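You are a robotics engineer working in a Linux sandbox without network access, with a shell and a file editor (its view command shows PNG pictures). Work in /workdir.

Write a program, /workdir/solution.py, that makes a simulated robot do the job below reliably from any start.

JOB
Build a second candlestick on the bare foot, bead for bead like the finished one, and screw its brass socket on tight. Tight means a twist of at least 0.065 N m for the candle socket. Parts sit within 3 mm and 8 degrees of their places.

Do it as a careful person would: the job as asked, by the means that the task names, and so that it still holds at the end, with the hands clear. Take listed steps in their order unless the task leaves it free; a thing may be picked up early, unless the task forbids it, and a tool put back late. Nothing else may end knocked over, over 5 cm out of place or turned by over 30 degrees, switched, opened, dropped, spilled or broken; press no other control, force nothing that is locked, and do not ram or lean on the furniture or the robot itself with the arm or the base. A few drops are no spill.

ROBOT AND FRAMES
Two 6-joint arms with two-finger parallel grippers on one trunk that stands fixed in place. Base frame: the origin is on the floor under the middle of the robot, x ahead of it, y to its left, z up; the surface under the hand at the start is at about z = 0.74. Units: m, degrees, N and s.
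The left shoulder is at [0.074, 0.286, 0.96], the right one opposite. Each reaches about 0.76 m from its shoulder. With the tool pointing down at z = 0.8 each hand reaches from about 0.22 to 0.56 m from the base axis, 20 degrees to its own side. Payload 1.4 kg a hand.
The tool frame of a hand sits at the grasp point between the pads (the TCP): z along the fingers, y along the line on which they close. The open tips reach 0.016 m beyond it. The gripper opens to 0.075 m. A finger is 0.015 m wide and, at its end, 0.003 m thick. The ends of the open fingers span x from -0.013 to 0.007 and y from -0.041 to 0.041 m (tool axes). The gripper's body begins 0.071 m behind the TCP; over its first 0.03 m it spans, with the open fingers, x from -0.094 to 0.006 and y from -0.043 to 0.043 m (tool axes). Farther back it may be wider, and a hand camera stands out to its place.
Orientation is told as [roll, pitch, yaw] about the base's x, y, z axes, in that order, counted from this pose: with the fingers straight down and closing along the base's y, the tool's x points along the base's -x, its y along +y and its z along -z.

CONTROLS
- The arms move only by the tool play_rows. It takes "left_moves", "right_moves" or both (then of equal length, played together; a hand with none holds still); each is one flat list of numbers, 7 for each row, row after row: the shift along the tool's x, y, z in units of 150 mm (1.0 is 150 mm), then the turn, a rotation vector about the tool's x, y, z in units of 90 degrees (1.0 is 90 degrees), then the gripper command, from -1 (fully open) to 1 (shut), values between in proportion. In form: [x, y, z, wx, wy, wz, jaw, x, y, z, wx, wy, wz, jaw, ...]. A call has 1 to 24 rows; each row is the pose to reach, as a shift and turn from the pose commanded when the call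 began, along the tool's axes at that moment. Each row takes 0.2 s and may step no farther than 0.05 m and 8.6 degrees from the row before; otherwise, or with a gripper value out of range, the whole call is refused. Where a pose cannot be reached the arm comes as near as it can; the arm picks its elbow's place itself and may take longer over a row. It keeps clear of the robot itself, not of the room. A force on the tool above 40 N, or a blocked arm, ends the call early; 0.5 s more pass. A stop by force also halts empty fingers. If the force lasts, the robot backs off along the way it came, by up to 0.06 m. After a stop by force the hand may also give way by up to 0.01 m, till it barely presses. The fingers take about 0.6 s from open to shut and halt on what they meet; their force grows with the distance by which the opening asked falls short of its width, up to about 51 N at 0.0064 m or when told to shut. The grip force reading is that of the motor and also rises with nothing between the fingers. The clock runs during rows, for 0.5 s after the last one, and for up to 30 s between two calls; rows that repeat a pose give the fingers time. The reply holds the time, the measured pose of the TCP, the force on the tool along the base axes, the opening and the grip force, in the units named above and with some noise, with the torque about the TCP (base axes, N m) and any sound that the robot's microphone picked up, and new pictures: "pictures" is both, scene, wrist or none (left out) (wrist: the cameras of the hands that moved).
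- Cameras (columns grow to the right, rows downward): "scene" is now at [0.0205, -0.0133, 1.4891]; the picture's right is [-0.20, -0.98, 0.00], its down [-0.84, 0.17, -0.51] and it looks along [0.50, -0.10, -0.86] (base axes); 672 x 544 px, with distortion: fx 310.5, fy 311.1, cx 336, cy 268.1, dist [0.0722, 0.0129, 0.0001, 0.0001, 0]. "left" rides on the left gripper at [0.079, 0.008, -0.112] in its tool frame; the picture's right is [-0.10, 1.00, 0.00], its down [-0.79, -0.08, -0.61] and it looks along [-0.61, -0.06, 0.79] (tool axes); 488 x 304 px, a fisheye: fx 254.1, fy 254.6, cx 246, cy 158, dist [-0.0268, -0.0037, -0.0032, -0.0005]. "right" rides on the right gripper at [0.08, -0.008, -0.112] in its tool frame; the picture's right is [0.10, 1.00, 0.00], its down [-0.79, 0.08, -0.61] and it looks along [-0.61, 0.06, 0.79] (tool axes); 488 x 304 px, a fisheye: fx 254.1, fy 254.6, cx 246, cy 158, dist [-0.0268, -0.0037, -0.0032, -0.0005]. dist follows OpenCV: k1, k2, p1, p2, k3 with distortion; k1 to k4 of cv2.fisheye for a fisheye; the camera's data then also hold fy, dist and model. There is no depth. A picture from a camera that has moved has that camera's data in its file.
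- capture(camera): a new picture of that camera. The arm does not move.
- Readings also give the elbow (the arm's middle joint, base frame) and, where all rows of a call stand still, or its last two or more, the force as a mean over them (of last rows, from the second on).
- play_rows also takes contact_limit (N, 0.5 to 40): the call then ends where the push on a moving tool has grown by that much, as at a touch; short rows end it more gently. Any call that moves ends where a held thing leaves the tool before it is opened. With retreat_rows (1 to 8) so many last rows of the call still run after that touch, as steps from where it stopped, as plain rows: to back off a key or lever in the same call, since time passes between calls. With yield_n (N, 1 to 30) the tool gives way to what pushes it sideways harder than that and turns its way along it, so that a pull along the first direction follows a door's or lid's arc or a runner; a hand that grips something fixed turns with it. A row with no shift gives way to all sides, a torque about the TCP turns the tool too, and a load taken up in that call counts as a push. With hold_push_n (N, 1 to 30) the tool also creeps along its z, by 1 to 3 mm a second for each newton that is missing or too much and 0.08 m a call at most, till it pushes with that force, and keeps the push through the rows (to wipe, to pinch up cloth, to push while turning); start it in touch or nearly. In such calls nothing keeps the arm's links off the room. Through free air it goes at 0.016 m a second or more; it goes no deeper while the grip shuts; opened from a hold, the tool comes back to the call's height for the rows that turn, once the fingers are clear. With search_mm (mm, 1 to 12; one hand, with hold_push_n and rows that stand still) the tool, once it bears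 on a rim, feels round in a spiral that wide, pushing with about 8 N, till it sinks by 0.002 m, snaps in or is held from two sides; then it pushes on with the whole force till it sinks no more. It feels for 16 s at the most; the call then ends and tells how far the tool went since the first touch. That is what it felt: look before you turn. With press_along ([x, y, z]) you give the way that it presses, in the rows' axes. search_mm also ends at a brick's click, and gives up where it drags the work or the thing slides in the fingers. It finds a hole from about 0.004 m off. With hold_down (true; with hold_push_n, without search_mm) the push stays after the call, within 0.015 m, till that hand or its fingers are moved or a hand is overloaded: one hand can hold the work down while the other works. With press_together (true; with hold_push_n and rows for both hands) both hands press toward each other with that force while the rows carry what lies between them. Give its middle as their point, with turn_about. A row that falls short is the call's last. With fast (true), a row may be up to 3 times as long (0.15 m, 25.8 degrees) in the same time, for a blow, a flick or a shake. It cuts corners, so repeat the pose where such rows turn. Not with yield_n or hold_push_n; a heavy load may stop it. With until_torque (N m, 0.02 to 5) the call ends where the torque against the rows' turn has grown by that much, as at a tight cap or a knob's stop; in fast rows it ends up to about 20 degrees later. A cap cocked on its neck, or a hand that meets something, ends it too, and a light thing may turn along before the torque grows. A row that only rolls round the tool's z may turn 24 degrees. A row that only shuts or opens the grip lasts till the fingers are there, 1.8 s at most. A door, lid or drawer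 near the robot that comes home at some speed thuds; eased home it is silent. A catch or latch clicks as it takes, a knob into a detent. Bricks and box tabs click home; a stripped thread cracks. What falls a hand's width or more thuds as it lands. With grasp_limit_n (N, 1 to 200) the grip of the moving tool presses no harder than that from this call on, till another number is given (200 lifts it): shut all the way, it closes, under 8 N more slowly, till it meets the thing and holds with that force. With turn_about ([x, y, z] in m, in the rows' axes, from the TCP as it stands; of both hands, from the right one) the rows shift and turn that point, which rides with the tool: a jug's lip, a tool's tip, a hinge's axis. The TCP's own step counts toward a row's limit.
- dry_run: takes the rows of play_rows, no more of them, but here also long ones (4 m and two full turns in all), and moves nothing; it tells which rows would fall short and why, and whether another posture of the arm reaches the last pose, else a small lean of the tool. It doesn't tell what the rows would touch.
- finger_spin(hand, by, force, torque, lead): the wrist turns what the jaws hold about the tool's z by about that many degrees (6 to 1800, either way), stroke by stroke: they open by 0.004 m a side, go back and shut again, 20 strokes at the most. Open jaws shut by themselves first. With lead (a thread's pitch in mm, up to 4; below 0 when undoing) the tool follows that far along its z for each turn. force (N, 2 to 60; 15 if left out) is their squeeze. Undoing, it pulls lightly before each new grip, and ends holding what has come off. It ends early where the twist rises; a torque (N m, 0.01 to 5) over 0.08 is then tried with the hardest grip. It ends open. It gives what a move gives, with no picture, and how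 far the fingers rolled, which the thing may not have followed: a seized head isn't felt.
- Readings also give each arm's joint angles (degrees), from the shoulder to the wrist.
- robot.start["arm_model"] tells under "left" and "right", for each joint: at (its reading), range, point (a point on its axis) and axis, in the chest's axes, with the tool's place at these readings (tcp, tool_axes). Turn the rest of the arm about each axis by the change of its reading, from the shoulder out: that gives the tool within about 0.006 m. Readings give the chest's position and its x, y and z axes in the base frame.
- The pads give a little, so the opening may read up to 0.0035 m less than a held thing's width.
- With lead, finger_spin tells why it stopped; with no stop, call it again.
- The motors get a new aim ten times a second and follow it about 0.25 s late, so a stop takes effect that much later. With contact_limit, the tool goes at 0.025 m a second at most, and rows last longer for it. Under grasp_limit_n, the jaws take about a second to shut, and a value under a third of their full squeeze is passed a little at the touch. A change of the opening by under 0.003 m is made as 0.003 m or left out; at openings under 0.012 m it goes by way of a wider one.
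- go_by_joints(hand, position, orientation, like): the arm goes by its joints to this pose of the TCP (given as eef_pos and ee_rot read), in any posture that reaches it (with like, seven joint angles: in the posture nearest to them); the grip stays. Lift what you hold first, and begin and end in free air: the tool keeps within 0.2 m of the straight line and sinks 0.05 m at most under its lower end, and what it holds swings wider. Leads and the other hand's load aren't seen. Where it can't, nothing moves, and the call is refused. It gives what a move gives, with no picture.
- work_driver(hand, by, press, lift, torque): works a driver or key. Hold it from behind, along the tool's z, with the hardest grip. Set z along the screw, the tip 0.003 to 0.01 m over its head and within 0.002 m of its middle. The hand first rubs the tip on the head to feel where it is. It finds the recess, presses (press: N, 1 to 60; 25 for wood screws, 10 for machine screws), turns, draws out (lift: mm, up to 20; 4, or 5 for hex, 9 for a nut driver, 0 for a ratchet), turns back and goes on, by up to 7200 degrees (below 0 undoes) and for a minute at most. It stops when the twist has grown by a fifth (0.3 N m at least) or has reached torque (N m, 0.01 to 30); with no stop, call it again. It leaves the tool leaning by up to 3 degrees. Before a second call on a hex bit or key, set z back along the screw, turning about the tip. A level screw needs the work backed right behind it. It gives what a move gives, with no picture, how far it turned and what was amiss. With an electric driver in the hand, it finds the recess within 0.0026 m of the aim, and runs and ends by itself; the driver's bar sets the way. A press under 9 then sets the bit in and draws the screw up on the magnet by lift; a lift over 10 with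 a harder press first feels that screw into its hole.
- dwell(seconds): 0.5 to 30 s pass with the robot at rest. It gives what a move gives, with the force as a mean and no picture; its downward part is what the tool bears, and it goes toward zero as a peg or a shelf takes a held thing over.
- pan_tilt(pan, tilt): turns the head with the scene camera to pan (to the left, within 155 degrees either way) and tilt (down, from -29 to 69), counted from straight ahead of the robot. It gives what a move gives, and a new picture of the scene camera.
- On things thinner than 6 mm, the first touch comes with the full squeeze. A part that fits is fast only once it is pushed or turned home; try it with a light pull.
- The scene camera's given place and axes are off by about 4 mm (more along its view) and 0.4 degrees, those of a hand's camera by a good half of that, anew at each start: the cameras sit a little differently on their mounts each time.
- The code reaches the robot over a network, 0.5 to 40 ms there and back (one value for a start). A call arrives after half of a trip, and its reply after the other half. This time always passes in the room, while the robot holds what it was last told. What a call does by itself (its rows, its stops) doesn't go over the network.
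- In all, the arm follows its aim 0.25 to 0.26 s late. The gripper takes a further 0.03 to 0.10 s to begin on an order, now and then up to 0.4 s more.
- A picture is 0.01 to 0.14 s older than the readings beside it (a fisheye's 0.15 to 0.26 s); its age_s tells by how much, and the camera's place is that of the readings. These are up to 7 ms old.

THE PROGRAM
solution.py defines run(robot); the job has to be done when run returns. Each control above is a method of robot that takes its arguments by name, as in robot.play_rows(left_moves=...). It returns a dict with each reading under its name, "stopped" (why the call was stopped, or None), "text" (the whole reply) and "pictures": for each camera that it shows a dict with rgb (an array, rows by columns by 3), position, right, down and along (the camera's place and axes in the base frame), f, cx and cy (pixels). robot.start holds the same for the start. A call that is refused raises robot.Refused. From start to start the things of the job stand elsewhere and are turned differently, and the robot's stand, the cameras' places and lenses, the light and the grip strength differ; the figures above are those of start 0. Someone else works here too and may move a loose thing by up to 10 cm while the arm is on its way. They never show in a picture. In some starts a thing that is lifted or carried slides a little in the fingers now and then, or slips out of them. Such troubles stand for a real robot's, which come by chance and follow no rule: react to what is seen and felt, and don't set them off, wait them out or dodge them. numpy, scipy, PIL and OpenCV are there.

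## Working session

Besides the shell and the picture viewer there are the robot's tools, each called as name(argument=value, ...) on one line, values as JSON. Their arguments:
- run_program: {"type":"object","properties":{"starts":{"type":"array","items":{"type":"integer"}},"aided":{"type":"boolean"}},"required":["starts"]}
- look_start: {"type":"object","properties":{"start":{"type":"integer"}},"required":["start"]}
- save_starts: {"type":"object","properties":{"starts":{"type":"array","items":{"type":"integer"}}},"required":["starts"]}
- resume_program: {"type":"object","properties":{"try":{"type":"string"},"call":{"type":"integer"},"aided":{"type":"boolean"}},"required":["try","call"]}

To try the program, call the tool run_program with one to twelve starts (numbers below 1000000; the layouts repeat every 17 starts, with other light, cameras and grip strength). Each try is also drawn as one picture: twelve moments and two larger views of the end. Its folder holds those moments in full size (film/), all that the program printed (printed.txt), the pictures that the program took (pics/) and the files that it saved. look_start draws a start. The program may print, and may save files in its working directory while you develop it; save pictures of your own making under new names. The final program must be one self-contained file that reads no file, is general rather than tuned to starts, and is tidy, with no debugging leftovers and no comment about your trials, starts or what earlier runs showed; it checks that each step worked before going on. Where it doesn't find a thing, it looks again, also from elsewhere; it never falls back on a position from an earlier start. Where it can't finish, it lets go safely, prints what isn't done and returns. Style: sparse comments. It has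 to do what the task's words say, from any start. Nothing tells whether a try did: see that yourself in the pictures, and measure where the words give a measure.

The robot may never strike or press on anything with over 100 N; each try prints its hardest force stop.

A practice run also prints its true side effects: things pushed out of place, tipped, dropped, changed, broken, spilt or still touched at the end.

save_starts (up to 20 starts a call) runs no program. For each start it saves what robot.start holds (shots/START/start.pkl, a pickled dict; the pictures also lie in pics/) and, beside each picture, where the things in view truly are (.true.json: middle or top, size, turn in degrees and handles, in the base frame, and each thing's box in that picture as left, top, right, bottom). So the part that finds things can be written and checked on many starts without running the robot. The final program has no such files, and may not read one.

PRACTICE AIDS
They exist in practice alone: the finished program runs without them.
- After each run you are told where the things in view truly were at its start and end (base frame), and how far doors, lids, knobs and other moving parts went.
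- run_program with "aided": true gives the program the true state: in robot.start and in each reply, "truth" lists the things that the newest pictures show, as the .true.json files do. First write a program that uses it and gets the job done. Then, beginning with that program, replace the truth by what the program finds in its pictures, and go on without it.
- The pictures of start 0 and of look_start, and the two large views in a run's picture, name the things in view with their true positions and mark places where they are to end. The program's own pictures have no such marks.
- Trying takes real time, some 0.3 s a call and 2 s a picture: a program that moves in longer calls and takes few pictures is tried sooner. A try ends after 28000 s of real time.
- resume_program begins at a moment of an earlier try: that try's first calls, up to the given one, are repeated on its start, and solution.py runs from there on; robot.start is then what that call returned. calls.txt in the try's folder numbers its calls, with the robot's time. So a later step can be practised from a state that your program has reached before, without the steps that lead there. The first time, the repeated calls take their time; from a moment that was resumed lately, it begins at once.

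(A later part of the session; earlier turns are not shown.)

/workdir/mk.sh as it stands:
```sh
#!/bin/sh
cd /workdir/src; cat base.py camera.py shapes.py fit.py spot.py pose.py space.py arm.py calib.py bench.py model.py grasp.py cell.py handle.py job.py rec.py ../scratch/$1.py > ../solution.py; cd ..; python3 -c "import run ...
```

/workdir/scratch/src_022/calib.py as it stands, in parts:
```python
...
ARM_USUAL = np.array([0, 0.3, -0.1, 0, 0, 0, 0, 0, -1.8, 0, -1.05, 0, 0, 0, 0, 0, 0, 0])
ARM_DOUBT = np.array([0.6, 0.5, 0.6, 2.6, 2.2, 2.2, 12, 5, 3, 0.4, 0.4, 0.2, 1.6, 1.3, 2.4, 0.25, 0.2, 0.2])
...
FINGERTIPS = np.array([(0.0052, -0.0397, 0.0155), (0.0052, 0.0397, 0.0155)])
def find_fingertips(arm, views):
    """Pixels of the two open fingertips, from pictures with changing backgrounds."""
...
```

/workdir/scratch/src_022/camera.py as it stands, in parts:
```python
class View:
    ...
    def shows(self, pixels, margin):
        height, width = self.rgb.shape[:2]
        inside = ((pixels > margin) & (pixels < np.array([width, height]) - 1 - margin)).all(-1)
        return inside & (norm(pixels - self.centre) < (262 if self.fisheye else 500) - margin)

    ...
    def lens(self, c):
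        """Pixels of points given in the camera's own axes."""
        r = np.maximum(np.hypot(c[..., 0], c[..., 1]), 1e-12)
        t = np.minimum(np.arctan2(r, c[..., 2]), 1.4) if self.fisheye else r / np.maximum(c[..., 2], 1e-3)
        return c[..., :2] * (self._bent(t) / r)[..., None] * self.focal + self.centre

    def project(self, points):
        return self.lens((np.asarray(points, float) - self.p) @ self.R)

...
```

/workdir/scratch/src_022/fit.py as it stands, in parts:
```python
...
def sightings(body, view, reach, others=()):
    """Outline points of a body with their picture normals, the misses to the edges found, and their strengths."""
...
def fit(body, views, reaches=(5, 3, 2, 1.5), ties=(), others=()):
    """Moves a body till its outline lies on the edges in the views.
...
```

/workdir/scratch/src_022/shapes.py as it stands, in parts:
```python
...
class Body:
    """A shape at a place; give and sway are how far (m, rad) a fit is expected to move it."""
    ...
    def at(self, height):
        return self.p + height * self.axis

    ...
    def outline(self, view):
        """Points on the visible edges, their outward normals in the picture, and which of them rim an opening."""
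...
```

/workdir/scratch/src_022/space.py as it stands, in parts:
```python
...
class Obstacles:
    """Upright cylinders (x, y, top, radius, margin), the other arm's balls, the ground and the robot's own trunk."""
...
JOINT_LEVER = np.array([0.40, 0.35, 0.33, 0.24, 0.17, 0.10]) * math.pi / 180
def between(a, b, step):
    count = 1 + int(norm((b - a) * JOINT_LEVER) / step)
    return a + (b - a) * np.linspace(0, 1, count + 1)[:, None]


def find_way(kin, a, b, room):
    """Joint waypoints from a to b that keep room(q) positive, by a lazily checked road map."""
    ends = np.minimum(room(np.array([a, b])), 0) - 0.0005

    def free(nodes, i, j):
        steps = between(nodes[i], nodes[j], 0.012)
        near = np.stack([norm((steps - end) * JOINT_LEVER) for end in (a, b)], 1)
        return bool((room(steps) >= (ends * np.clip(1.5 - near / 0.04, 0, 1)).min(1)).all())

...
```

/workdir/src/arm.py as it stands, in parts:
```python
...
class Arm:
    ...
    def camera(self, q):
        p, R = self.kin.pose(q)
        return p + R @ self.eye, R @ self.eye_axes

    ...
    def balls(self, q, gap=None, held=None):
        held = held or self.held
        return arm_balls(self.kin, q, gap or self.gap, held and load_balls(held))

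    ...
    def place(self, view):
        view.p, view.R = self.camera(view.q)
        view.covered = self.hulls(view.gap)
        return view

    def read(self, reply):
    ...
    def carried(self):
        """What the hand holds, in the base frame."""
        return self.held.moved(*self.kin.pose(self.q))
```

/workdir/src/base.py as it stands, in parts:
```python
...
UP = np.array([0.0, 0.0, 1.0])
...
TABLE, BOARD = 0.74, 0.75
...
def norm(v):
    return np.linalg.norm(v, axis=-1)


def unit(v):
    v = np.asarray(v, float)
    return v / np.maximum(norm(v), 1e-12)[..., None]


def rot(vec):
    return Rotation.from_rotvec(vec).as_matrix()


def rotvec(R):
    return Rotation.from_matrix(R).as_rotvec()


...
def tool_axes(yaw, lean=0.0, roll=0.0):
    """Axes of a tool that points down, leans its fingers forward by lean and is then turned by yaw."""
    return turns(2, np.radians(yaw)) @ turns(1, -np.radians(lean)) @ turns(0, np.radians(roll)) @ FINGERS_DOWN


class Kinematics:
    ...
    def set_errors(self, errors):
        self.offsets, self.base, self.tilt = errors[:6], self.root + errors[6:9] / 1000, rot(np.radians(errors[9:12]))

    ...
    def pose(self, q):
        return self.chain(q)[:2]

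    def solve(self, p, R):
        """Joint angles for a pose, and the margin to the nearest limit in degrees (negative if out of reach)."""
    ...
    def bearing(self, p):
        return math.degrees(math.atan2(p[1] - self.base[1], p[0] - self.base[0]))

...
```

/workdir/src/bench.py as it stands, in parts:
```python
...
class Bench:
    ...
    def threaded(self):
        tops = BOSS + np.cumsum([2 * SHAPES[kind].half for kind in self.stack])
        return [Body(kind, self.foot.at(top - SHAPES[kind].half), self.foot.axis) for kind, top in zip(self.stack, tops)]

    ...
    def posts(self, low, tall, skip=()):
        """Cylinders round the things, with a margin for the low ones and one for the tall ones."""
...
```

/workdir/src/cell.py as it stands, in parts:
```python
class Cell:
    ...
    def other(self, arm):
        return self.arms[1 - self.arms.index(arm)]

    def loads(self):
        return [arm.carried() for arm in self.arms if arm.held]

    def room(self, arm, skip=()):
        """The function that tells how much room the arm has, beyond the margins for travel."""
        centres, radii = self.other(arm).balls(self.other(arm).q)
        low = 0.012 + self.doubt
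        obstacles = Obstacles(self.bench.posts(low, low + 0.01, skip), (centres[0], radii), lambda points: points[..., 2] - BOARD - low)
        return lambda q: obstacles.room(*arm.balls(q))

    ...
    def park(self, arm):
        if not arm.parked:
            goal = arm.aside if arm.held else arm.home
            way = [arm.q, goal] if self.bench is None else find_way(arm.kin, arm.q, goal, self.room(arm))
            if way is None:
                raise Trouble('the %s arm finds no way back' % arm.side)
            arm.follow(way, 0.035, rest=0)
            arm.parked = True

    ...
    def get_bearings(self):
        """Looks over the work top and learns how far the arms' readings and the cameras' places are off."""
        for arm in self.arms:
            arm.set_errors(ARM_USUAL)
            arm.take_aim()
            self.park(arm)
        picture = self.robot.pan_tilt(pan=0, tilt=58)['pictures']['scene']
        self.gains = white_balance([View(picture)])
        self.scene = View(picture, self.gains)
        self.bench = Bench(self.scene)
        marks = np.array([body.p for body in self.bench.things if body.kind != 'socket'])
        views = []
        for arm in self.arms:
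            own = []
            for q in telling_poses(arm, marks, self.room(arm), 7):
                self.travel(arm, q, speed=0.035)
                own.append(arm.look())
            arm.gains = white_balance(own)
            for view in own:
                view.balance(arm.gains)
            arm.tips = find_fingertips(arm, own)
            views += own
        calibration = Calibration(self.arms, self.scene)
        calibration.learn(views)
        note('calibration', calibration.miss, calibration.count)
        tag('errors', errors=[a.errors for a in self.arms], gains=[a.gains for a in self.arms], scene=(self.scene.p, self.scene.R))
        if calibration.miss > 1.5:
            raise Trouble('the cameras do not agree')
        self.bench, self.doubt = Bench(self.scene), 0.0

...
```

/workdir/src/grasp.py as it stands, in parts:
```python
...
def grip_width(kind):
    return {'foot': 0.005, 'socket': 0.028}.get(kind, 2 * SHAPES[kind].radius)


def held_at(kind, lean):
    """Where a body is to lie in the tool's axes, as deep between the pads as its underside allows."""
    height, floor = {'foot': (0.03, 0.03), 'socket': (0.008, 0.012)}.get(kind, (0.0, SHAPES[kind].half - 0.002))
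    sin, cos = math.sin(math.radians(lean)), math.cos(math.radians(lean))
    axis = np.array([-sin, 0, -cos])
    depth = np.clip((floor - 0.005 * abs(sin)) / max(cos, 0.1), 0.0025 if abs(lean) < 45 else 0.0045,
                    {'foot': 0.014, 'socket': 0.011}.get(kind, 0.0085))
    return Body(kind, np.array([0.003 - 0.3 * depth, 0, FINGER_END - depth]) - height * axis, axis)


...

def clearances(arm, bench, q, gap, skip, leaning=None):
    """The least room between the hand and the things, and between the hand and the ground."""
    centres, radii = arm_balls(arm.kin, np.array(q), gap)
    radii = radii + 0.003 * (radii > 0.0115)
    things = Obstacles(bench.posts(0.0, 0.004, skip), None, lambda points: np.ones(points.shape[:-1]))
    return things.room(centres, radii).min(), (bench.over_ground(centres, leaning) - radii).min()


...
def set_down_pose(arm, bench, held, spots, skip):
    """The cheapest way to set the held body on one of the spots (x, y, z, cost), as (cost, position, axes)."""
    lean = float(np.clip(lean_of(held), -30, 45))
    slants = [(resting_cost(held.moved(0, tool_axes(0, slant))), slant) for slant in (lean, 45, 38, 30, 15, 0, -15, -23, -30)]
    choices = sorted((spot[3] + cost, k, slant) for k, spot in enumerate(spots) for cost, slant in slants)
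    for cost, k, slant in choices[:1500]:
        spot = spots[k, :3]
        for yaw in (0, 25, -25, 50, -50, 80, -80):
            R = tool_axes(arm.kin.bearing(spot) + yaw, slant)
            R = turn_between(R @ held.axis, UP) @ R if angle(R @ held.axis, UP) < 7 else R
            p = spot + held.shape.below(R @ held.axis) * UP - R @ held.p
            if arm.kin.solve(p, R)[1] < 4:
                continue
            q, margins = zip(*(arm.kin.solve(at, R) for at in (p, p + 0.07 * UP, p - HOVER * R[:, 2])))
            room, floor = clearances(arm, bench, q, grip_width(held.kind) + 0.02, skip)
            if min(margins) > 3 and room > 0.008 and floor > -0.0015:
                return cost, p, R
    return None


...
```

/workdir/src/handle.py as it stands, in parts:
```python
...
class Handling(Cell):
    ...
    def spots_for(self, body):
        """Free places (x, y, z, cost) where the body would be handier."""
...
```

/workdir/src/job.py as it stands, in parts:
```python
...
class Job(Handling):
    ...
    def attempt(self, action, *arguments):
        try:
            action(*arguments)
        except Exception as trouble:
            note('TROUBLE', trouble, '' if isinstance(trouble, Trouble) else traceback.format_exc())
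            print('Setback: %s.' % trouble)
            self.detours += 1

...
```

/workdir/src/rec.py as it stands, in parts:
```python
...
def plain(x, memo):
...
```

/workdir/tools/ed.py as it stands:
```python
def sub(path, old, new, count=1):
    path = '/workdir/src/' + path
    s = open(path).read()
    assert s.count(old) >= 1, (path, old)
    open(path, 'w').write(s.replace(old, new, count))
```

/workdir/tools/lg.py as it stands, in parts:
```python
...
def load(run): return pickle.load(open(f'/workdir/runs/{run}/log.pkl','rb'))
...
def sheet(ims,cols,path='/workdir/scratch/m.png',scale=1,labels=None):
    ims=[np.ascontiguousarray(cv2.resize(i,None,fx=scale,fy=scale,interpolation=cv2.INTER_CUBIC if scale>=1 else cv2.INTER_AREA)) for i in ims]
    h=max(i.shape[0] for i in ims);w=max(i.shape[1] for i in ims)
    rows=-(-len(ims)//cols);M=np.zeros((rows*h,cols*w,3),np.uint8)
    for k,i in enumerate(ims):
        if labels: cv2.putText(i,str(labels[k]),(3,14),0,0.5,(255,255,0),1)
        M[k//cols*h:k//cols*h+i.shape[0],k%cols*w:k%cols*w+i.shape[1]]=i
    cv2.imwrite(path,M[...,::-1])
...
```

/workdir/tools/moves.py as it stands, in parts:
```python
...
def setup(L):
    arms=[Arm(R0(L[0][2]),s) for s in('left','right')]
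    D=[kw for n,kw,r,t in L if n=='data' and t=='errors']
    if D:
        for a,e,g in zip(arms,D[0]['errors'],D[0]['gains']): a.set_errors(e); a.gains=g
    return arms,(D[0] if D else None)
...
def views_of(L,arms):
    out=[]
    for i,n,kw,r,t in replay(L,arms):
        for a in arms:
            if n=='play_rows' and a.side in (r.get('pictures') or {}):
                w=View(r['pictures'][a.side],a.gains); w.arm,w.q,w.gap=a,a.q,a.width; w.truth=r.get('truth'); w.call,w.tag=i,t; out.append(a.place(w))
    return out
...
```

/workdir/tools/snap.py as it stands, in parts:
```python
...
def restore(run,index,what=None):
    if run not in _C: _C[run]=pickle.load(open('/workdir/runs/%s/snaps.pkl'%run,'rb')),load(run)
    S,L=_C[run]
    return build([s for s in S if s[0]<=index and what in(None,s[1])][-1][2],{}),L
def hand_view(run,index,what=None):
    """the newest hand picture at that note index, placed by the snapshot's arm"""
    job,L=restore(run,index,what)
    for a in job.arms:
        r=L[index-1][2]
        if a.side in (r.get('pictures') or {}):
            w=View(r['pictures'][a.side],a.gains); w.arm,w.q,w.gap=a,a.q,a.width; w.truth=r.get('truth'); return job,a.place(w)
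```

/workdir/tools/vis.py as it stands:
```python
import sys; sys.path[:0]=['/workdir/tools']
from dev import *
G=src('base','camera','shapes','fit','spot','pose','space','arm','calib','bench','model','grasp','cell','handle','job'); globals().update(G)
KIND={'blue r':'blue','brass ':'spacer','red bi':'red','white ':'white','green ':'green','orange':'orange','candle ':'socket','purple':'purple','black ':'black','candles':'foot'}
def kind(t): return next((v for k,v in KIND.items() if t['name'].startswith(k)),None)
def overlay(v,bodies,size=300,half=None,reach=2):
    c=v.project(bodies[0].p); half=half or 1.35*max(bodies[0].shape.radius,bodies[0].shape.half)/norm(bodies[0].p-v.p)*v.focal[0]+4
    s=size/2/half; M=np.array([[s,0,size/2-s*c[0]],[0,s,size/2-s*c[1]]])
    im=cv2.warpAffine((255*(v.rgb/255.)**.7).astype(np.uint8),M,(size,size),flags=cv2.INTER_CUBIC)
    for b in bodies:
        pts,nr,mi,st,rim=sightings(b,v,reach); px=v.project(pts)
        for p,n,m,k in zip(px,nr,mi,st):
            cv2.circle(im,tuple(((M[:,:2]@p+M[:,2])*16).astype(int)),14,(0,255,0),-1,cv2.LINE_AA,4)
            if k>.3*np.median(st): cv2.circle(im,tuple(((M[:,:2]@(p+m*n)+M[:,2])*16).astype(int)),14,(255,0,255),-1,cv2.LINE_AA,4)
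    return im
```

```bash
cd /workdir && grep -E 'TROUBLE|set down|examined|grip |hover|closed|stand' runs/024_start4/notes.txt | cut -c1-130 | head -64
```

```text
[45 108s] stand [0.51  0.235 0.835] 1.4098 0.5158 
[51 122s] stand [0.502 0.043 0.833] 0.0341 0.8603 vs [-1.6  4.6 -1.4] t0
[51 122s] grip foot right 30 False 0.035 0.5498 7.713
[56 137s] hover [-0.8  0.3 -3.3] 0.8964
[59 141s] at grip [ 0.223 -0.263  0.33 ]
[60 144s] closed 0.0051 0.005 57.0
[64 156s] set down 3.1263 [ 0.328 -0.26   0.857] 0.0
[75 179s] stand [ 0.329 -0.261  0.826] 0.8309 0.6854 vs [-0.5  0.7  1.7] t0
[80 191s] examined blue 1 [ 0.513 -0.075  0.764] 0.0011 0.5677 vs [-4.6  3.6 -0. ] t0
[80 191s] grip blue right 0 False 0.047 0.4275 0.5238
[83 199s] hover [ 2.2  1.4 -0.6] 0.7981
[84 202s] at grip [-0.213 -0.695  0.861]
[85 205s] closed 0.0321 0.033 14.3
[104 248s] examined spacer 1 [0.401 0.143 0.755] 0.0019 0.51 vs [-4.   3.8  0.5] t0
[104 248s] grip spacer right 20 False 0.04 0.3912 1.1677
[109 266s] hover [-0.475 -0.084  0.569] 0.2894
[110 269s] at grip [ 0.5 -0.1  1.4]
[111 273s] closed 0.0 0.026 29.9
[114 279s] TROUBLE the fingers missed the spacer part 
[120 292s] examined spacer 1 [0.399 0.136 0.755] 0.001 0.6122 vs [-4.3  4.   0.5] t0
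[120 292s] grip spacer right 20 False 0.04 0.3828 1.1573
[125 308s] hover [-0.004 -0.671  0.276] 0.2163
[125 308s] TROUBLE the spacer part is not where it was seen 
[130 322s] examined spacer 1 [0.398 0.135 0.755] 0.0016 0.3382 vs [-5.1  3.4  0.5] t0
[130 322s] grip spacer right 20 False 0.04 0.3828 1.2056
[135 339s] hover [ 0.799 -0.253  0.705] 0.2838
[136 341s] at grip [0.246 0.162 0.006]
[137 344s] closed 0.0244 0.026 15.5
[139 348s] TROUBLE the right arm was stopped: stopped in row 10 (right hand): the held thing left the tool; the commanded pose is 
[144 361s] examined spacer 1 [0.405 0.143 0.755] 0.0013 0.3141 vs [-4.9  3.4  0.5] t0
[144 361s] grip spacer right 20 False 0.04 0.8718 1.6941
[149 378s] hover [ 0.909 -0.357  0.728] 0.2984
[150 381s] at grip [-0.395 -0.145  0.394]
[151 384s] closed 0.0244 0.026 15.6
[178 443s] examined red 2 [0.549 0.133 0.762] 0.4922 0.4154 vs [-2.4  8.3  0.1] t0
[178 443s] grip red left 50 False 0.044 1.2688 3.1081
[181 450s] hover [-0.6 -2.4 -1.2] 0.7456
[184 456s] at grip [-0.4  1.7  5.8]
[185 459s] closed 0.0288 0.03 14.2
[197 481s] TROUBLE the foot is not where it was seen 
[202 496s] set down 0.9856 [0.29  0.041 0.755] 0.0
[215 523s] stand [ 0.33  -0.259  0.824] 0.1458 0.8326 vs [-0.5  3.   0. ] t0
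[220 536s] examined red 1 [0.298 0.038 0.752] 0.001 0.5645 vs [-3.   3.8 -0. ] t0
[220 536s] grip red right 0 False 0.044 0.047 0.1858
[226 554s] hover [-1.1 -4.1 -2.3] 0.6787
[226 554s] TROUBLE the red part is not where it was seen 
[232 568s] examined red 1 [0.297 0.038 0.752] 0.0004 0.6249 vs [-3.9  3.7 -0. ] t0
[232 568s] grip red right 0 False 0.044 0.1831 0.4323
[237 584s] hover [-0.9 -3.6 -1.3] 0.6675
[240 589s] at grip [-1.   2.1 -0.7]
[241 592s] closed 0.0284 0.03 16.3
[266 644s] examined white 2 [0.349 0.256 0.751] 30.5307 0.3484 vs [-4.   3.9 -1.3] t32
[266 644s] grip white left -30 False 0.046 0.2437 4.7045
[269 652s] hover [-1.2 -0.5  2.9] 0.7639
[272 657s] at grip [-1.2  0.9  3. ]
[273 661s] closed 0.0319 0.032 13.8
[276 670s] set down 0.9429 [0.289 0.033 0.757] 7.3103
[287 694s] examined white 1 [0.291 0.038 0.746] 0.0019 0.5955 vs [-2.8  3.6 -0. ] t0
[287 694s] grip white right 0 False 0.046 0.047 0.1742
[293 713s] hover [-0.2 -2.5 -0.4] 0.3363
[296 718s] at grip [ 1.5 -0.4  1.2]
[297 721s] closed 0.0308 0.032 16.4
[320 770s] examined green 1 [ 0.381 -0.012  0.764] 0.001 0.4646 vs [-5.7 -1.5 -0. ] t0
[320 770s] grip green right 0 False 0.036 0.0939 0.2022
```

```bash
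cd /workdir && head -3 runs/024_start4/notes.txt | cut -c1-150; grep -E 'examined|hover' runs/024_start4/notes.txt | tail -8 | cut -c1-120; cat > scratch/d1.py <<'EOF'
import sys; sys.path.insert(0,'/workdir/tools')
from snap import *
run='024_start4'; ims=[]
for i,w in [(104,'examined'),(109,'hover'),(125,'hover'),(130,'examined'),(178,'examined'),(226,'hover'),(293,'hover'),(320,'examined')]:
    job,v=hand_view(run,i,w)
    b=min([b for b in job.bench.things if b.examined],key=lambda b:norm(b.p-job.arms[0 if v.arm.side=='left' else 1].kin.pose(v.q)[0]))
    ims.append(overlay(v,[b],240,reach=3))
sheet(ims,4)
EOF
python3 scratch/d1.py
```

```text
[38 91s] calibration 0.4039 [35, 14]
[45 108s] stand [0.51  0.235 0.835] 1.4098 0.5158 
[45 108s] model ['blue', 'spacer', 'red', 'white', 'green', 'spacer', 'orange'] 0.6212
[466 1178s] examined spacer 1 [0.417 0.209 0.755] 0.0014 0.6205 vs [-5.2  4.4  0.5] t0
[471 1196s] hover [ 1.4 -1.2  1.1] 0.2464
[476 1210s] examined spacer 1 [0.416 0.21  0.755] 0.0009 0.3875 vs [-6.   4.6  0.5] t0
[481 1228s] hover [ 1.3 -0.3  1.5] 0.1618
[487 1242s] examined spacer 1 [0.416 0.209 0.755] 0.0005 0.2411 vs [-6.3  4.   0.5] t0
[492 1259s] hover [-0.1  0.9  1.5] 0.2801
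[504 1288s] examined spacer 1 [0.407 0.207 0.755] 0.0006 0.2479 vs [-4.7  6.   0.5] t0
[510 1307s] hover [ 0.486 -0.764  0.065] 0.2314
```

View /workdir/scratch/m.png

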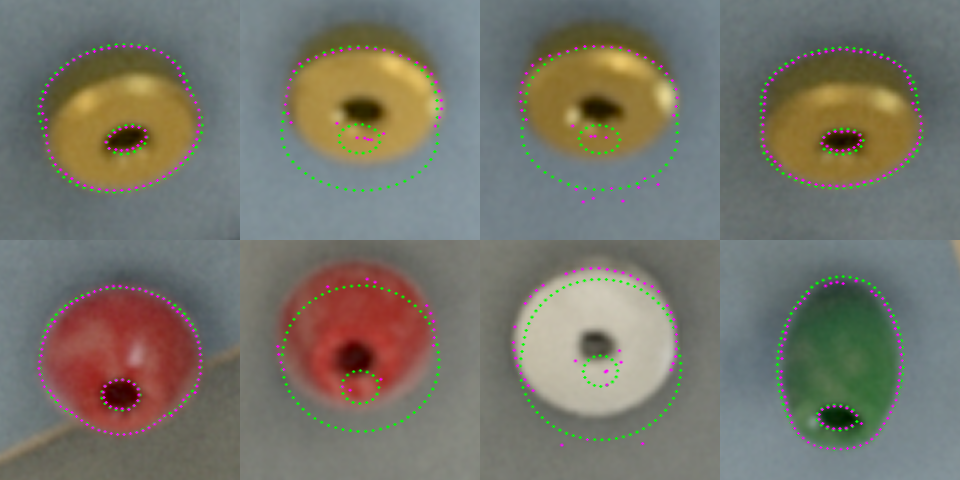

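```bash
cd /workdir && cat > tools/truecal.py <<'EOF'
# arm errors fitted to the true places in all hand pictures of an aided try
import sys,os; sys.path.insert(0,'/workdir/tools')
from snap import *
from moves import setup, views_of
def true_sights(V):
    out=[]
    for v in V:
        T=[t for t in v.truth or [] if kind(t)]
        fin=[Body('stack',np.array(t['centre'])-[0,0,.014]) for t in v.truth or [] if t['name'].startswith('finished')]
        B=[(Body(kind(t),t['centre']),t) for t in T]
        for b,t in B:
            if t['tilt'] not in (0,180) or b.kind=='socket' or (b.kind!='foot' and b.p[2]>.767) or norm(b.p-v.p)>.36 or (b.p-v.p)@v.R[:,2]<.1: continue
            if b.kind!='foot' and any(o.kind=='foot' and norm((o.p-b.p)[:2])<.01 for o,_ in B): continue
            if b.kind=='foot' and b.p[2]>.835: continue
            if b.kind!='foot': b.p[2]=min((TABLE,BOARD),key=lambda z:abs(z+b.shape.half-b.p[2]))+b.shape.half
            s=fit(Body(b.kind,b.p,UP,.006,.001),[v],(10,7,4,2.5,1.5),others=fin+[o for o,_ in B if o is not b])
            if s.score>.55 and len(sightings(s,v,1.5)[0])>.6*len(s.outline(v)[0]):
                h=-.079*(b.kind=='foot'); out.append((v,b.at(h),unit((s.at(h)-v.p)@v.R)))
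    return out
def truecal(run):
    path='/workdir/scratch/tc_%s.pkl'%run
    L=load(run); arms,D=setup(L)
    if os.path.exists(path): return pickle.load(open(path,'rb')),L,arms
    V=views_of(L,arms); res=[]
    for a in arms:
        own=[v for v in V if v.arm is a]; e0=a.errors.copy(); tips=find_fingertips(a,own[:7])
        for it in range(2):
            S=true_sights([a.place(v) for v in own]); q=np.array([s[0].q for s in S]); P=np.array([s[1] for s in S]); W=np.array([s[2] for s in S])
            def f(x):
                a.set_errors(ARM_USUAL+x*ARM_DOUBT); p,R=a.camera(q)
                return np.concatenate([(unit(((P-p)[:,None]@R)[:,0])-W)[:,:2].ravel()/.002,(a.lens.lens((FINGERTIPS-a.eye)@a.eye_axes)-tips).ravel()/.2,x])
            r=least_squares(f,(a.errors-ARM_USUAL)/ARM_DOUBT,loss='soft_l1',f_scale=1.5); f(r.x)
        res.append((a.errors.copy(),len(S),np.median(np.abs(r.fun[:2*len(S)]))*.002*254)); a.set_errors(e0)
    pickle.dump(res,open(path,'wb')); return res,L,arms
def probe(arm):
    Q=[]
    for x in (.27,.35,.43,.51):
        for y in np.arange(-.3,.31,.1):
            for lean in (0,25):
                for dy in (-50,0,50):
                    p=np.array([x,y,.762]); q,m=arm.plain.solve(p,tool_axes(arm.plain.bearing(p)+dy,lean))
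                    if m>3: Q.append(q)
    return np.array(Q)
def compare(arm,e,true):
    Q=probe(arm); out=[]
    for err in (e,true): arm.set_errors(err); out.append(arm.kin.pose(Q)+(arm.eye.copy(),))
    arm.set_errors(e); d=(out[0][0]-out[1][0])*1000; t=np.degrees(rotvec(out[0][1]@out[1][1].transpose(0,2,1)))
    return 'z %+.1f±%.1f xy %s ±%.1f tilt %.1f'%(d[:,2].mean(),d[:,2].std(),d[:,:2].mean(0).round(1),norm(d[:,:2].std(0)),norm(t[:,:2]).mean())
if __name__=='__main__':
    for run in sys.argv[1:]:
        res,L,arms=truecal(run)
        for a,(e,n,px) in zip(arms,res): print(run,a.side[0],n,'%.2fpx'%px,compare(a,a.errors,e),'eye',(a.errors-e)[12:15].round(1))
EOF
time (python3 tools/truecal.py 024_start4 024_start0 023_start1 & python3 tools/truecal.py 024_start3 024_start5 023_start2; wait)
```

```text
024_start4 l 117 0.33px z -0.9±0.4 xy [-3.9  3.7] ±1.6 tilt 0.1 eye [0.3 0.3 0.1]
024_start4 r 126 0.24px z -0.8±1.7 xy [-3.4  1.4] ±2.0 tilt 0.3 eye [ 0.2  0.5 -0.7]
024_start0 l 97 0.23px z +0.1±0.3 xy [-1.8 -0.5] ±0.5 tilt 0.1 eye [-0.3 -0.3 -0.1]
024_start0 r 69 0.18px z -0.2±0.0 xy [-2.2 -0.7] ±0.3 tilt 0.0 eye [0.  0.2 0. ]
023_start1 l 31 0.15px z -0.8±0.4 xy [-2.4 -1.7] ±0.3 tilt 0.2 eye [ 0.2 -0.   0.1]
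023_start1 r 129 0.23px z -0.4±0.3 xy [-2.6 -1.7] ±0.4 tilt 0.2 eye [0.1 0.4 0.1]
024_start3 l 35 0.20px z -0.3±0.2 xy [-1.8  2. ] ±0.6 tilt 0.1 eye [-0.5  0.2  0.5]
024_start3 r 115 0.21px z +0.2±0.5 xy [-2.2  1.3] ±0.8 tilt 0.2 eye [0.  0.2 0.2]
024_start5 l 68 0.29px z -0.2±0.4 xy [-0.6  3. ] ±0.5 tilt 0.4 eye [-0.1 -0.5 -0.2]
024_start5 r 159 0.24px z +0.1±0.2 xy [-0.3  2.4] ±0.8 tilt 0.1 eye [ 0.3  0.2 -0.4]
023_start2 l 82 0.22px z -0.8±0.4 xy [-2.2  2.6] ±0.9 tilt 0.2 eye [ 0.3  0.1 -0.5]
023_start2 r 108 0.21px z +0.1±0.2 xy [-1.4  2.2] ±0.8 tilt 0.2 eye [ 0.2 -0.3 -0.3]
real	0m38.556s
user	1m12.655s
sys	0m1.041s
```

```bash
cd /workdir && cat > scratch/d2.py <<'EOF'
import sys; sys.path.insert(0,'/workdir/tools')
from truecal import *
for run in sys.argv[1:]:
    res,L,arms=truecal(run)
    for a,r in zip(arms,res): a.set_errors(r[0])
    V=views_of(L[:45],arms)[:14]
    for v in V:
        s=''
        for t in v.truth:
            if kind(t) and kind(t)!='socket' and v.shows(v.project(t['centre']),5) and norm(t['centre']-v.p)<.5:
                b=fit(Body(kind(t),t['centre'],UP,.003,.02 if t['tilt'] in(0,180) else .5),[v],(3,2,1.5)); s+=' %s%s%d:%.2f'%(kind(t)[:3],'' if t['tilt'] in(0,180) else '*',norm(b.p-v.p)*100,b.score)
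        print(v.arm.side[0],s)
    sheet([v.rgb for v in V[7:]]+[V[0].rgb],4,scale=.6)
EOF
python3 scratch/d2.py 024_start4
```

```text
l  spa24:0.59 red32:0.72 whi*23:0.45 spa24:0.69 bla26:0.60
l  foo31:0.92 blu44:0.00 spa23:0.81 red29:0.74 whi*17:0.29 gre36:0.53 spa19:0.78 ora26:0.69 bla24:0.62
l  foo27:0.88 blu35:0.37 spa20:0.85 red32:0.54 gre22:0.67 spa22:0.78 bla24:0.67 pur35:0.55
l  foo27:0.92 blu39:0.00 spa25:0.67 red32:0.83 whi*24:0.60 gre30:0.00 spa25:0.75 ora25:0.69 bla26:0.96
l  foo25:0.90 blu27:0.66 spa26:0.70 red35:0.44 whi*33:0.75 gre17:0.83 spa32:0.51 ora21:0.70 bla29:0.53 pur22:0.64
l  spa23:0.77 red33:0.58 whi*27:0.35 spa27:0.59 ora19:0.75 bla27:0.70
l  foo30:0.83 blu33:0.67 spa34:0.62 red41:0.78 gre25:0.62 spa39:0.54 ora30:0.68 pur27:0.80 bla36:0.59
r  foo39:0.78 blu34:0.65 pur24:0.73
r  foo36:0.88 blu32:0.71 spa44:0.43 red48:0.43 gre31:0.72 pur23:0.74 bla45:0.49
r  foo46:0.75 blu37:0.42 gre42:0.55 pur27:0.52
r  foo41:0.79 blu34:0.00 gre39:0.63 pur26:0.63
r  foo33:0.84 blu29:0.72 spa45:0.43 red44:0.49 bla44:0.54
r  foo48:0.75 blu45:0.53 gre41:0.66 ora49:0.55 pur32:0.70
r  foo47:0.73 blu46:0.56 gre39:0.77 ora45:0.64 pur34:0.68
```

View /workdir/scratch/m.png

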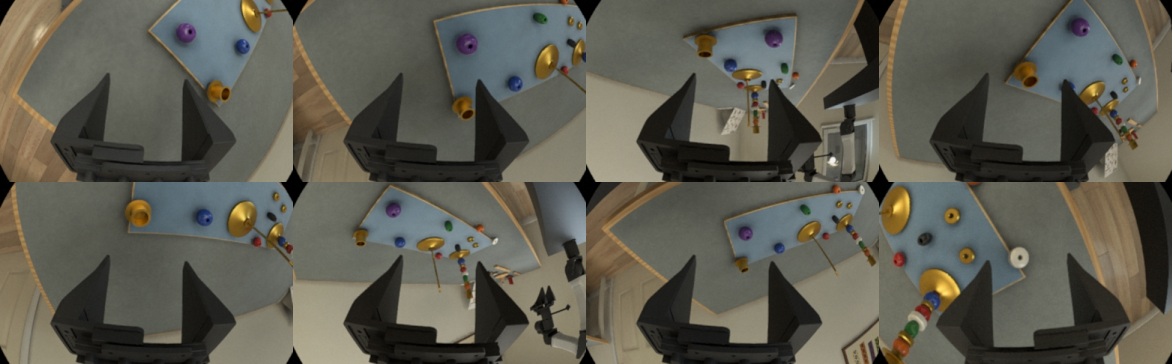

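```bash
cd /workdir && grep -B4 -m1 'left the tool' runs/024_start0/notes.txt | cut -c1-130; cat > scratch/d3.py <<'EOF'
import sys; sys.path.insert(0,'/workdir/tools')
from snap import *
def why(job,arm,q,skip=()):
    c,r=arm.balls(q); c=c[0]; low=.012
    o=job.other(arm); oc,orr=o.balls(o.q)
    big=lambda p:np.ones(p.shape[:-1])
    out=[('base',Obstacles([],None,big).room(c[None],r)[0]),('ground',(c[:,2]-BOARD-low-r).min()),('other',Obstacles([],(oc[0],orr),big).room(c[None],r)[0])]
    for p in job.bench.posts(low,low+.01,skip): out.append((np.round(p[:4],3).tolist(),Obstacles([p],None,big).room(c[None],r)[0]))
    return [(a,round(float(b),4)) for a,b in sorted(out,key=lambda x:x[1])[:2]]
if __name__=='__main__':
    job,L=restore('024_start0',300,'held'); arm=job.arms[1]
    print([(b.kind,b.p) for b in job.bench.things])
    down=set_down_pose(arm,job.bench,arm.held,job.spots_for(arm.carried()),[]); p,R=down[1:]
    goal=arm.kin.solve(p+.04*UP,R)[0]; print(down[:2],arm.q,goal,why(job,arm,arm.q),why(job,arm,goal))
    print(job.room(arm)(between(arm.q,goal,.03)))
    job,L=restore('024_start3',362,'TROUBLE'); arm=job.arms[0]
    print([(b.kind,b.p) for b in job.bench.things],arm.q,arm.kin.pose(arm.q)[0],why(job,arm,arm.q),why(job,arm,arm.home))
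    print(job.room(arm)(between(arm.q,arm.home,.03)))
EOF
python3 scratch/d3.py
```

```text
[312 756s] examined socket 2 [ 0.531 -0.224  0.761] 45.3934 0.5532 vs [-3.2 -0.6 -0.4] t46
[312 756s] grip socket right 50 False 0.042 0.1345 5.4267
[315 762s] hover [-0.303 -0.281  0.234] 0.7399
[318 767s] at grip [0.6 0.5 1.9]
[323 776s] TROUBLE the right arm was stopped: stopped in row 7 (right hand): the held thing left the tool; the commanded pose is n
[('purple', array([ 0.348, -0.307,  0.764])), ('black', array([0.42 , 0.003, 0.764]))]
(np.float64(1.137806331022681), array([0.39 , 0.207, 0.77 ])) [ 5.667 69.159 37.742 71.988 80.126  1.622] [ 52.031  56.063  71.9     7.974  66.539 -19.112] [('ground', 0.0105), ('base', 0.1254)] [([0.476, 0.091, 0.947, 0.021], 0.0095), ('ground', 0.0131)]
[ 0.01   0.007  0.003  0.001 -0.001 -0.003 -0.004 -0.005 -0.005 -0.02  -0.048 -0.055 -0.06  -0.054 -0.05  -0.021  0.01 ]
[('socket', array([ 0.299, -0.107,  0.769])), ('purple', array([ 0.302, -0.262,  0.764])), ('black', array([0.363, 0.048, 0.764])), ('orange', array([0.29 , 0.01 , 0.763]))] [35.601 42.451 90.507 57.236 74.653 66.992] [0.303 0.018 0.814] [([0.416, 0.14, 0.947, 0.021], -0.0014), ([0.29, 0.01, 0.776, 0.013], 0.0134)] [('base', 0.0597), ('other', 0.0597)]
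[-0.001 -0.025 -0.044 -0.055 -0.051 -0.044 -0.049 -0.035 -0.011  0.015  0.041  0.066  0.091  0.116  0.11   0.101  0.093  0.085  0.078  0.073  0.068  0.064  0.061  0.06 ]
```

```bash
cd /workdir && python3 - <<'EOF'
s = open('/workdir/src/space.py').read()
s = s[:s.index("def find_way(")] + '''class Route:
    """Looks for joint waypoints from a to b that keep room(q) above spare; near the ends their own room will do."""

    def __init__(self, kin, a, b, room, spare):
        self.kin, self.ends, self.room, self.spare = kin, np.array([a, b]), room, spare
        self.short = np.minimum(room(self.ends) - spare, 0) - 0.0005
        self.rng = np.random.default_rng()

    def free_part(self, a, b):
        """The steps from a towards b as far as they are free, and whether they arrive."""
        steps = between(a, b, 0.012)
        near = np.clip(1.5 - norm((steps[:, None] - self.ends) * JOINT_LEVER) / 0.04, 0, 1)
        blocked = self.room(steps[1:]) < self.spare + (self.short * near[1:]).min(1)
        return (steps[:blocked.argmax() + 1], False) if blocked.any() else (steps, True)

    def guess(self, near):
        """A pose to try: one with the hand shifted from that given, mostly upward, or one with its joints shaken."""
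        while True:
            if self.rng.random() < 0.6:
                p, R = self.kin.pose(near)
                q, margin = self.kin.solve(p + self.rng.normal([-0.02, 0, 0.06], 0.07), rot(self.rng.normal(0, 0.25, 3)) @ R)
            else:
                q, margin = near + self.rng.normal(size=6) * [20, 15, 20, 20, 10, 25], 90
            if margin > 2 and q[2] > 30 and (np.abs(q - self.kin.limits.T) > 3).all() and (np.clip(q, *self.kin.limits.T) == q).all():
                return q

    def grow(self, tries):
        """Grows a tree of ways from each end till they meet."""
        trees = [[[end]] for end in self.ends]
        for turn in range(tries):
            target = self.guess(trees[turn % 2][self.rng.integers(len(trees[turn % 2]))][-1])
            for tree in trees[::1 - turn % 2 * 2]:
                way = tree[norm((np.array([way[-1] for way in tree]) - target) * JOINT_LEVER).argmin()]
                steps, arrived = self.free_part(way[-1], target)
                if len(steps) < 3 and not arrived:
                    break
                target = steps[-1 if arrived else -2]
                tree.append(way + [target])
            if arrived and trees[0][-1][-1] is not trees[1][-1][-1] and np.allclose(trees[0][-1][-1], trees[1][-1][-1]):
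                return trees[0][-1] + trees[1][-1][-2::-1]
        return None

    def shorten(self, way):
        for _ in range(50):
            i, j = sorted(self.rng.choice(len(way) - 1, 2, replace=False))
            a, b = (way[k] + (way[k + 1] - way[k]) * self.rng.random() for k in (i, j))
            if self.free_part(a, b)[1]:
                way = way[:i + 1] + [a, b] + way[j + 1:]
        return way


def find_way(kin, a, b, room, spares=(0.012, 0.0)):
    """Joint waypoints from a to b: the straight way if it is free, else a way round with as much to spare as can be found."""
    if Route(kin, a, b, room, 0.0).free_part(a, b)[1]:
        return [a, b]
    for spare in spares:
        route = Route(kin, a, b, room, spare)
        ways = [route.shorten(way) for way in itertools.islice(iter(lambda: route.grow(400), None), 3)]
        if ways:
            return min(ways, key=lambda way: norm(np.diff(way, axis=0) * JOINT_LEVER).sum())
    return None
'''
open('/workdir/src/space.py', 'w').write(s)
EOF
cat > scratch/d4.py <<'EOF'
import sys,time; sys.path.insert(0,'/workdir/tools'); sys.path.insert(0,'/workdir/scratch')
from d3 import *
def show(arm,a,b,room):
    for k in range(4):
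        t=time.time(); w=find_way(arm.kin,a,b,room)
        if w is None: print('none %.1fs'%(time.time()-t)); continue
        D=np.vstack([between(x,y,.005) for x,y in zip(w,w[1:])])
        print(len(w),'len %.2f direct %.2f'%(norm(np.diff(w,axis=0)*JOINT_LEVER).sum(),norm((b-a)*JOINT_LEVER)),'%.1fs'%(time.time()-t),'room %.3f'%room(D[8:-8]).min(),'top %.2f'%arm.kin.pose(D)[0][:,2].max(),np.ptp(D,axis=0).round())
job,L=restore('024_start0',300,'held'); arm=job.arms[1]
down=set_down_pose(arm,job.bench,arm.held,job.spots_for(arm.carried()),[]); p,R=down[1:]
show(arm,arm.q,arm.kin.solve(p+.04*UP,R)[0],job.room(arm))
job,L=restore('024_start3',362,'TROUBLE'); arm=job.arms[0]
show(arm,arm.q,arm.home,job.room(arm))
for run,i,j in (('024_start4',104,109),('024_start4',220,226)):
    job,L=restore(run,j,'hover'); arm=[a for a in job.arms if not a.parked][0]
    show(arm,arm.home,arm.q,job.room(arm))
EOF
python3 scratch/d4.py
```

```text
10 len 0.72 direct 0.47 0.7s room 0.013 top 1.11 [48. 33. 34. 82. 18. 21.]
12 len 0.76 direct 0.47 0.4s room 0.011 top 0.98 [46. 41. 34. 64. 19. 37.]
10 len 0.69 direct 0.47 0.6s room 0.012 top 1.10 [46. 29. 35. 64. 15. 30.]
9 len 0.66 direct 0.47 0.3s room 0.013 top 1.07 [54. 25. 34. 70. 14. 30.]
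13 len 0.90 direct 0.68 0.6s room 0.009 top 1.01 [ 92.  50.  15.  15.  18. 103.]
11 len 0.83 direct 0.68 0.4s room 0.005 top 1.01 [ 83.  49.  25.  15.  29. 107.]
9 len 0.82 direct 0.68 0.3s room 0.008 top 1.03 [85. 54. 18. 16. 20. 85.]
12 len 0.82 direct 0.68 0.4s room 0.013 top 1.07 [87. 49. 24. 22. 12. 89.]
2 len 0.88 direct 0.88 0.0s room 0.036 top 1.00 [100.  68.  55.  25.   2.  10.]
2 len 0.88 direct 0.88 0.0s room 0.036 top 1.00 [100.  68.  55.  25.   2.  10.]
2 len 0.88 direct 0.88 0.0s room 0.036 top 1.00 [100.  68.  55.  25.   2.  10.]
2 len 0.88 direct 0.88 0.0s room 0.036 top 1.00 [100.  68.  55.  25.   2.  10.]
2 len 0.82 direct 0.82 0.0s room 0.021 top 1.00 [103.  55.  29.  18.   5.  19.]
2 len 0.82 direct 0.82 0.0s room 0.021 top 1.00 [103.  55.  29.  18.   5.  19.]
2 len 0.82 direct 0.82 0.0s room 0.021 top 1.00 [103.  55.  29.  18.   5.  19.]
2 len 0.82 direct 0.82 0.0s room 0.021 top 1.00 [103.  55.  29.  18.   5.  19.]
```

```bash
cd /workdir && python3 - <<'EOF'
import sys; sys.path.insert(0, '/workdir/tools')
from ed import sub
sub('space.py', "            if arrived and trees[0][-1][-1] is not trees[1][-1][-1] and np.allclose(trees[0][-1][-1], trees[1][-1][-1]):", "            if arrived:")
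sub('space.py', "(np.abs(q - self.kin.limits.T) > 3).all() and (np.clip(q, *self.kin.limits.T) == q).all():", "((q > self.kin.limits[:, 0] + 3) & (q < self.kin.limits[:, 1] - 3)).all():")
sub('cell.py', "find_way(arm.kin, arm.q, goal, self.room(arm))\n            if way is None", "find_way(arm.kin, arm.q, goal, self.room(arm), (0.012, 0.0, -0.008))\n            if way is None")
sub('cell.py', """            own = []
""", """            own = []
            self.park(self.other(arm))
""")
sub('grasp.py', "def clearances(arm, bench, q, gap, skip, leaning=None):", "def clearances(arm, bench, q, gap, skip, leaning=None, tall=0.004):")
sub('grasp.py', "bench.posts(0.0, 0.004, skip)", "bench.posts(0.0, tall, skip)")
sub('grasp.py', "grip_width(held.kind) + 0.02, skip)", "grip_width(held.kind) + 0.02, skip, tall=0.025)")
sub('grasp.py', "'socket': (0.008, 0.012)}", "'socket': (0.01, 0.012)}")
sub('job.py', "            print('Setback: %s.' % trouble)\n", "")
EOF
grep -E 'TROUBLE|dipped|miss' runs/024_start5/notes.txt | sed -n '/TROUBLE the spacer/,$p' | cut -c1-110 | awk '/dipped|TROUBLE/' | head -24; grep -B3 'TROUBLE the foot' runs/024_start[45]/notes.txt -h | cut -c1-120
```

```text
[111 256s] TROUBLE the spacer part is not where it was seen 
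[152 353s] dipped [0.8 0.7 9.4] true [0.  1.  8.5] t1/0
[190 429s] dipped [-0.782 -0.151  0.696] true [ 0. -3. -0.] t1/0
[199 441s] dipped [-1.7  4.2  8. ] true [0. 0. 7.] t1/0
[215 461s] dipped [-1.8  2.7  0.5] true [ 1. -3. -0.] t1/0
[226 475s] dipped [-1.  1.  1.] true [ 2. -5. -0.] t1/0
[234 487s] dipped [-1.6 -0.8  0.7] true [ 1. -7. -0.] t1/0
[242 499s] dipped [0.348 0.64  0.751] true [ 3. -6. -0.] t1/0
[249 509s] dipped [ 1.7 -1.8  2.9] true [ 5. -9.  2.] t2/0
[257 519s] dipped [-0.4  1.1  1.1] true [ 3. -6. -0.] t1/0
[259 524s] TROUBLE the red part does not go on the rod 
[275 563s] TROUBLE the red part is not on the rod 
[301 621s] dipped [1.5 0.9 9.4] true [0. 1. 9.] t2/0
[333 700s] dipped [ 3.4 -0.3  3.3] true [4. 0. 1.] t3/0
[342 713s] dipped [ 1.3 -0.4  4.8] true [2. 0. 2.] t3/0
[347 721s] dipped [3.5 0.9 3.2] true [4. 1. 1.] t3/0
[358 735s] dipped [ 0.5  0.2 10.7] true [1. 1. 8.] t2/0
[386 797s] dipped [1.2 0.6 8.7] true [1. 1. 8.] t2/0
[431 904s] dipped [ 1.4  0.7 12.2] true [ 1.   1.  11.5] t2/0
[469 983s] TROUBLE the foot is not where it was seen 
[492 1036s] TROUBLE the orange part is not on the rod 
[509 1074s] dipped [ 1.9  0.3 11.8] true [ 0.  1. 12.] t3/0
[538 1140s] dipped [ 0.5 -0.1  3.8] true [-1.  0.  4.] t0/0
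[192 475s] miss [-6.  -3.6 -0.4] true [-4. -8. -2.] t0/0
[196 479s] held [ 2.1 -0.1  2.9] 50.5086 0.001 [0.69, 0.67] 0.0288 vs [ 3.6  2.  -0.8] t2
[196 479s] rod [1.6 0.6 0. ] 0.0418 vs [0.1 5.2 0.2] t0
[197 481s] TROUBLE the foot is not where it was seen 
--
[466 978s] miss [ 0.5  0.  -5. ] true [ 3.  1. -5.] t0/0
[468 981s] held [-0.7  0.   7.5] 49.9736 -0.0012 [0.79, 0.78] 0.0245 vs [1.4 2.5 0.3] t2
[468 981s] rod [0. 0. 0.] 0.0 vs [-1.6  1.3 -0.2] t0
[469 983s] TROUBLE the foot is not where it was seen 
```

```bash
cd /workdir && sed -n '/^\[176 /,/^\[216 /p;/^\[17[0-9] /p' runs/024_start5/notes.txt | head -3 | cut -c1-120; awk -F'[][ ]' '$2>=172 && $2<=216' runs/024_start5/notes.txt | cut -c1-120 | head -30; cat > scratch/d5.py <<'EOF'
import sys; sys.path.insert(0,'/workdir/tools')
from snap import *
def full(v,bodies,others=()):
    im=(255*(v.rgb/255.)**.7).astype(np.uint8)
    for b in bodies:
        pts=sightings(b,v,2,[o for o in others if o is not b])[0]
        for p in v.project(pts): cv2.circle(im,tuple((p*16).astype(int)),12,(0,255,0),-1,cv2.LINE_AA,4)
    return im
def rodview(run,i):
    job,v=hand_view(run,i,'rod'); b=job.bench
    return full(v,[b.foot]+job.loads(),b.threaded()+job.loads())
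if __name__=='__main__':
    sheet([rodview(*x) for x in [('024_start5',190),('024_start5',249),('024_start5',333),('024_start5',466),('024_start5',468),('024_start4',196)]],3)
EOF
python3 scratch/d5.py
```

```text
[170 395s] hover [-1.1 -0.1 -1.3] 0.7617
[173 401s] at grip [ 1.8 -1.5 -0. ]
[174 404s] closed 0.0292 0.03 13.8
[173 401s] at grip [ 1.8 -1.5 -0. ]
[174 404s] closed 0.0292 0.03 13.8
[176 407s] held [ 0.1 -0.   8. ] 50.1767 0.0036 [0.69, 0.7] 0.0292 vs [ 0.3  2.9 -1.4] t0
[179 414s] held [ 0.1 -0.   8. ] 50.1767 0.0036 [0.71, 0.7] 0.0292 vs [-0.3  0.8 -1.1] t1
[179 414s] rod [-0.4  1.6 -0. ] 0.6867 vs [-0.3  2.5 -0.1] t0
[181 418s] held [ 0.1 -0.   8. ] 50.1767 0.0036 [0.76, 0.71] 0.0292 vs [-0.8  0.7 -0.4] t1
[181 418s] rod [-0.972 -0.012 -0.004] 0.7976 vs [-1.3  2.5 -0.1] t0
[181 418s] miss [-1.6  0.8 -3.8] true [-1. -1. -4.] t1/0
[184 421s] held [ 0.1 -0.   8. ] 50.1767 0.0036 [0.73, 0.71] 0.0292 vs [ 0.1  0.9 -1.2] t1
[184 421s] rod [0.065 0.456 0.   ] 0.8468 vs [-1.2  3.  -0.1] t0
[184 421s] miss [-0.3 -1.  -2. ] true [ 1. -3. -3.] t1/0
[188 426s] held [ 0.1 -0.   8. ] 50.1767 0.0036 [0.75, 0.72] 0.0292 vs [ 1.2  1.8 -0.7] t1
[188 426s] rod [ 1.1  1.  -0. ] 0.804 vs [-0.1  4.  -0.1] t0
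[188 426s] miss [-0.4  0.1 -2.4] true [ 1. -2. -3.] t1/0
[190 429s] held [ 0.1 -0.   8. ] 50.1767 0.0036 [0.68, 0.74] 0.0292 vs [-1.6  0.1 -0.8] t1
[190 429s] rod [-2.3 -0.8 -0. ] 0.7918 vs [-2.4  3.1 -0.1] t0
[190 429s] dipped [-0.782 -0.151  0.696] true [ 0. -3. -0.] t1/0
[193 434s] held [ 0.1 -0.   8. ] 50.1767 0.0036 [0.69, 0.72] 0.0292 vs [ 0.2  0.5 -1.1] t1
[193 434s] rod [ 0.4  1.4 -0.1] 0.9055 vs [-2.   4.6 -0.2] t0
[193 434s] miss [-0.3  2.  -5.1] true [ 2. -2. -6.] t1/0
[197 438s] held [ 0.1 -0.   8. ] 50.1767 0.0036 [0.72, 0.74] 0.0292 vs [-1.3 -0.5 -1.2] t1
[197 438s] rod [-1.4 -0.3 -0. ] 0.8461 vs [-3.4  4.2 -0.2] t0
[197 438s] miss [-0.2  0.6 -4. ] true [ 2. -4. -5.] t1/0
[199 441s] held [ 0.1 -0.   8. ] 50.1767 0.0036 [0.7, 0.69] 0.0292 vs [-0.7  0.7 -1.2] t1
[199 441s] rod [1.  0.9 0. ] 0.7018 vs [-2.4  5.1 -0.2] t0
[199 441s] dipped [-1.7  4.2  8. ] true [0. 0. 7.] t1/0
[202 446s] held [ 0.1 -0.   8. ] 50.1767 0.0036 [0.71, 0.74] 0.0292 vs [-0.4  0.1 -1.6] t1
[202 446s] rod [-0.427  0.834 -0.047] 0.8875 vs [-2.8  5.9 -0.2] t0
[202 446s] miss [-1.1  1.9 -7.2] true [ 2. -5. -7.] t1/0
[205 449s] held [ 0.1 -0.   8. ] 50.1767 0.0036 [0.71, 0.7] 0.0292 vs [ 1.   1.6 -0.9] t2
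```

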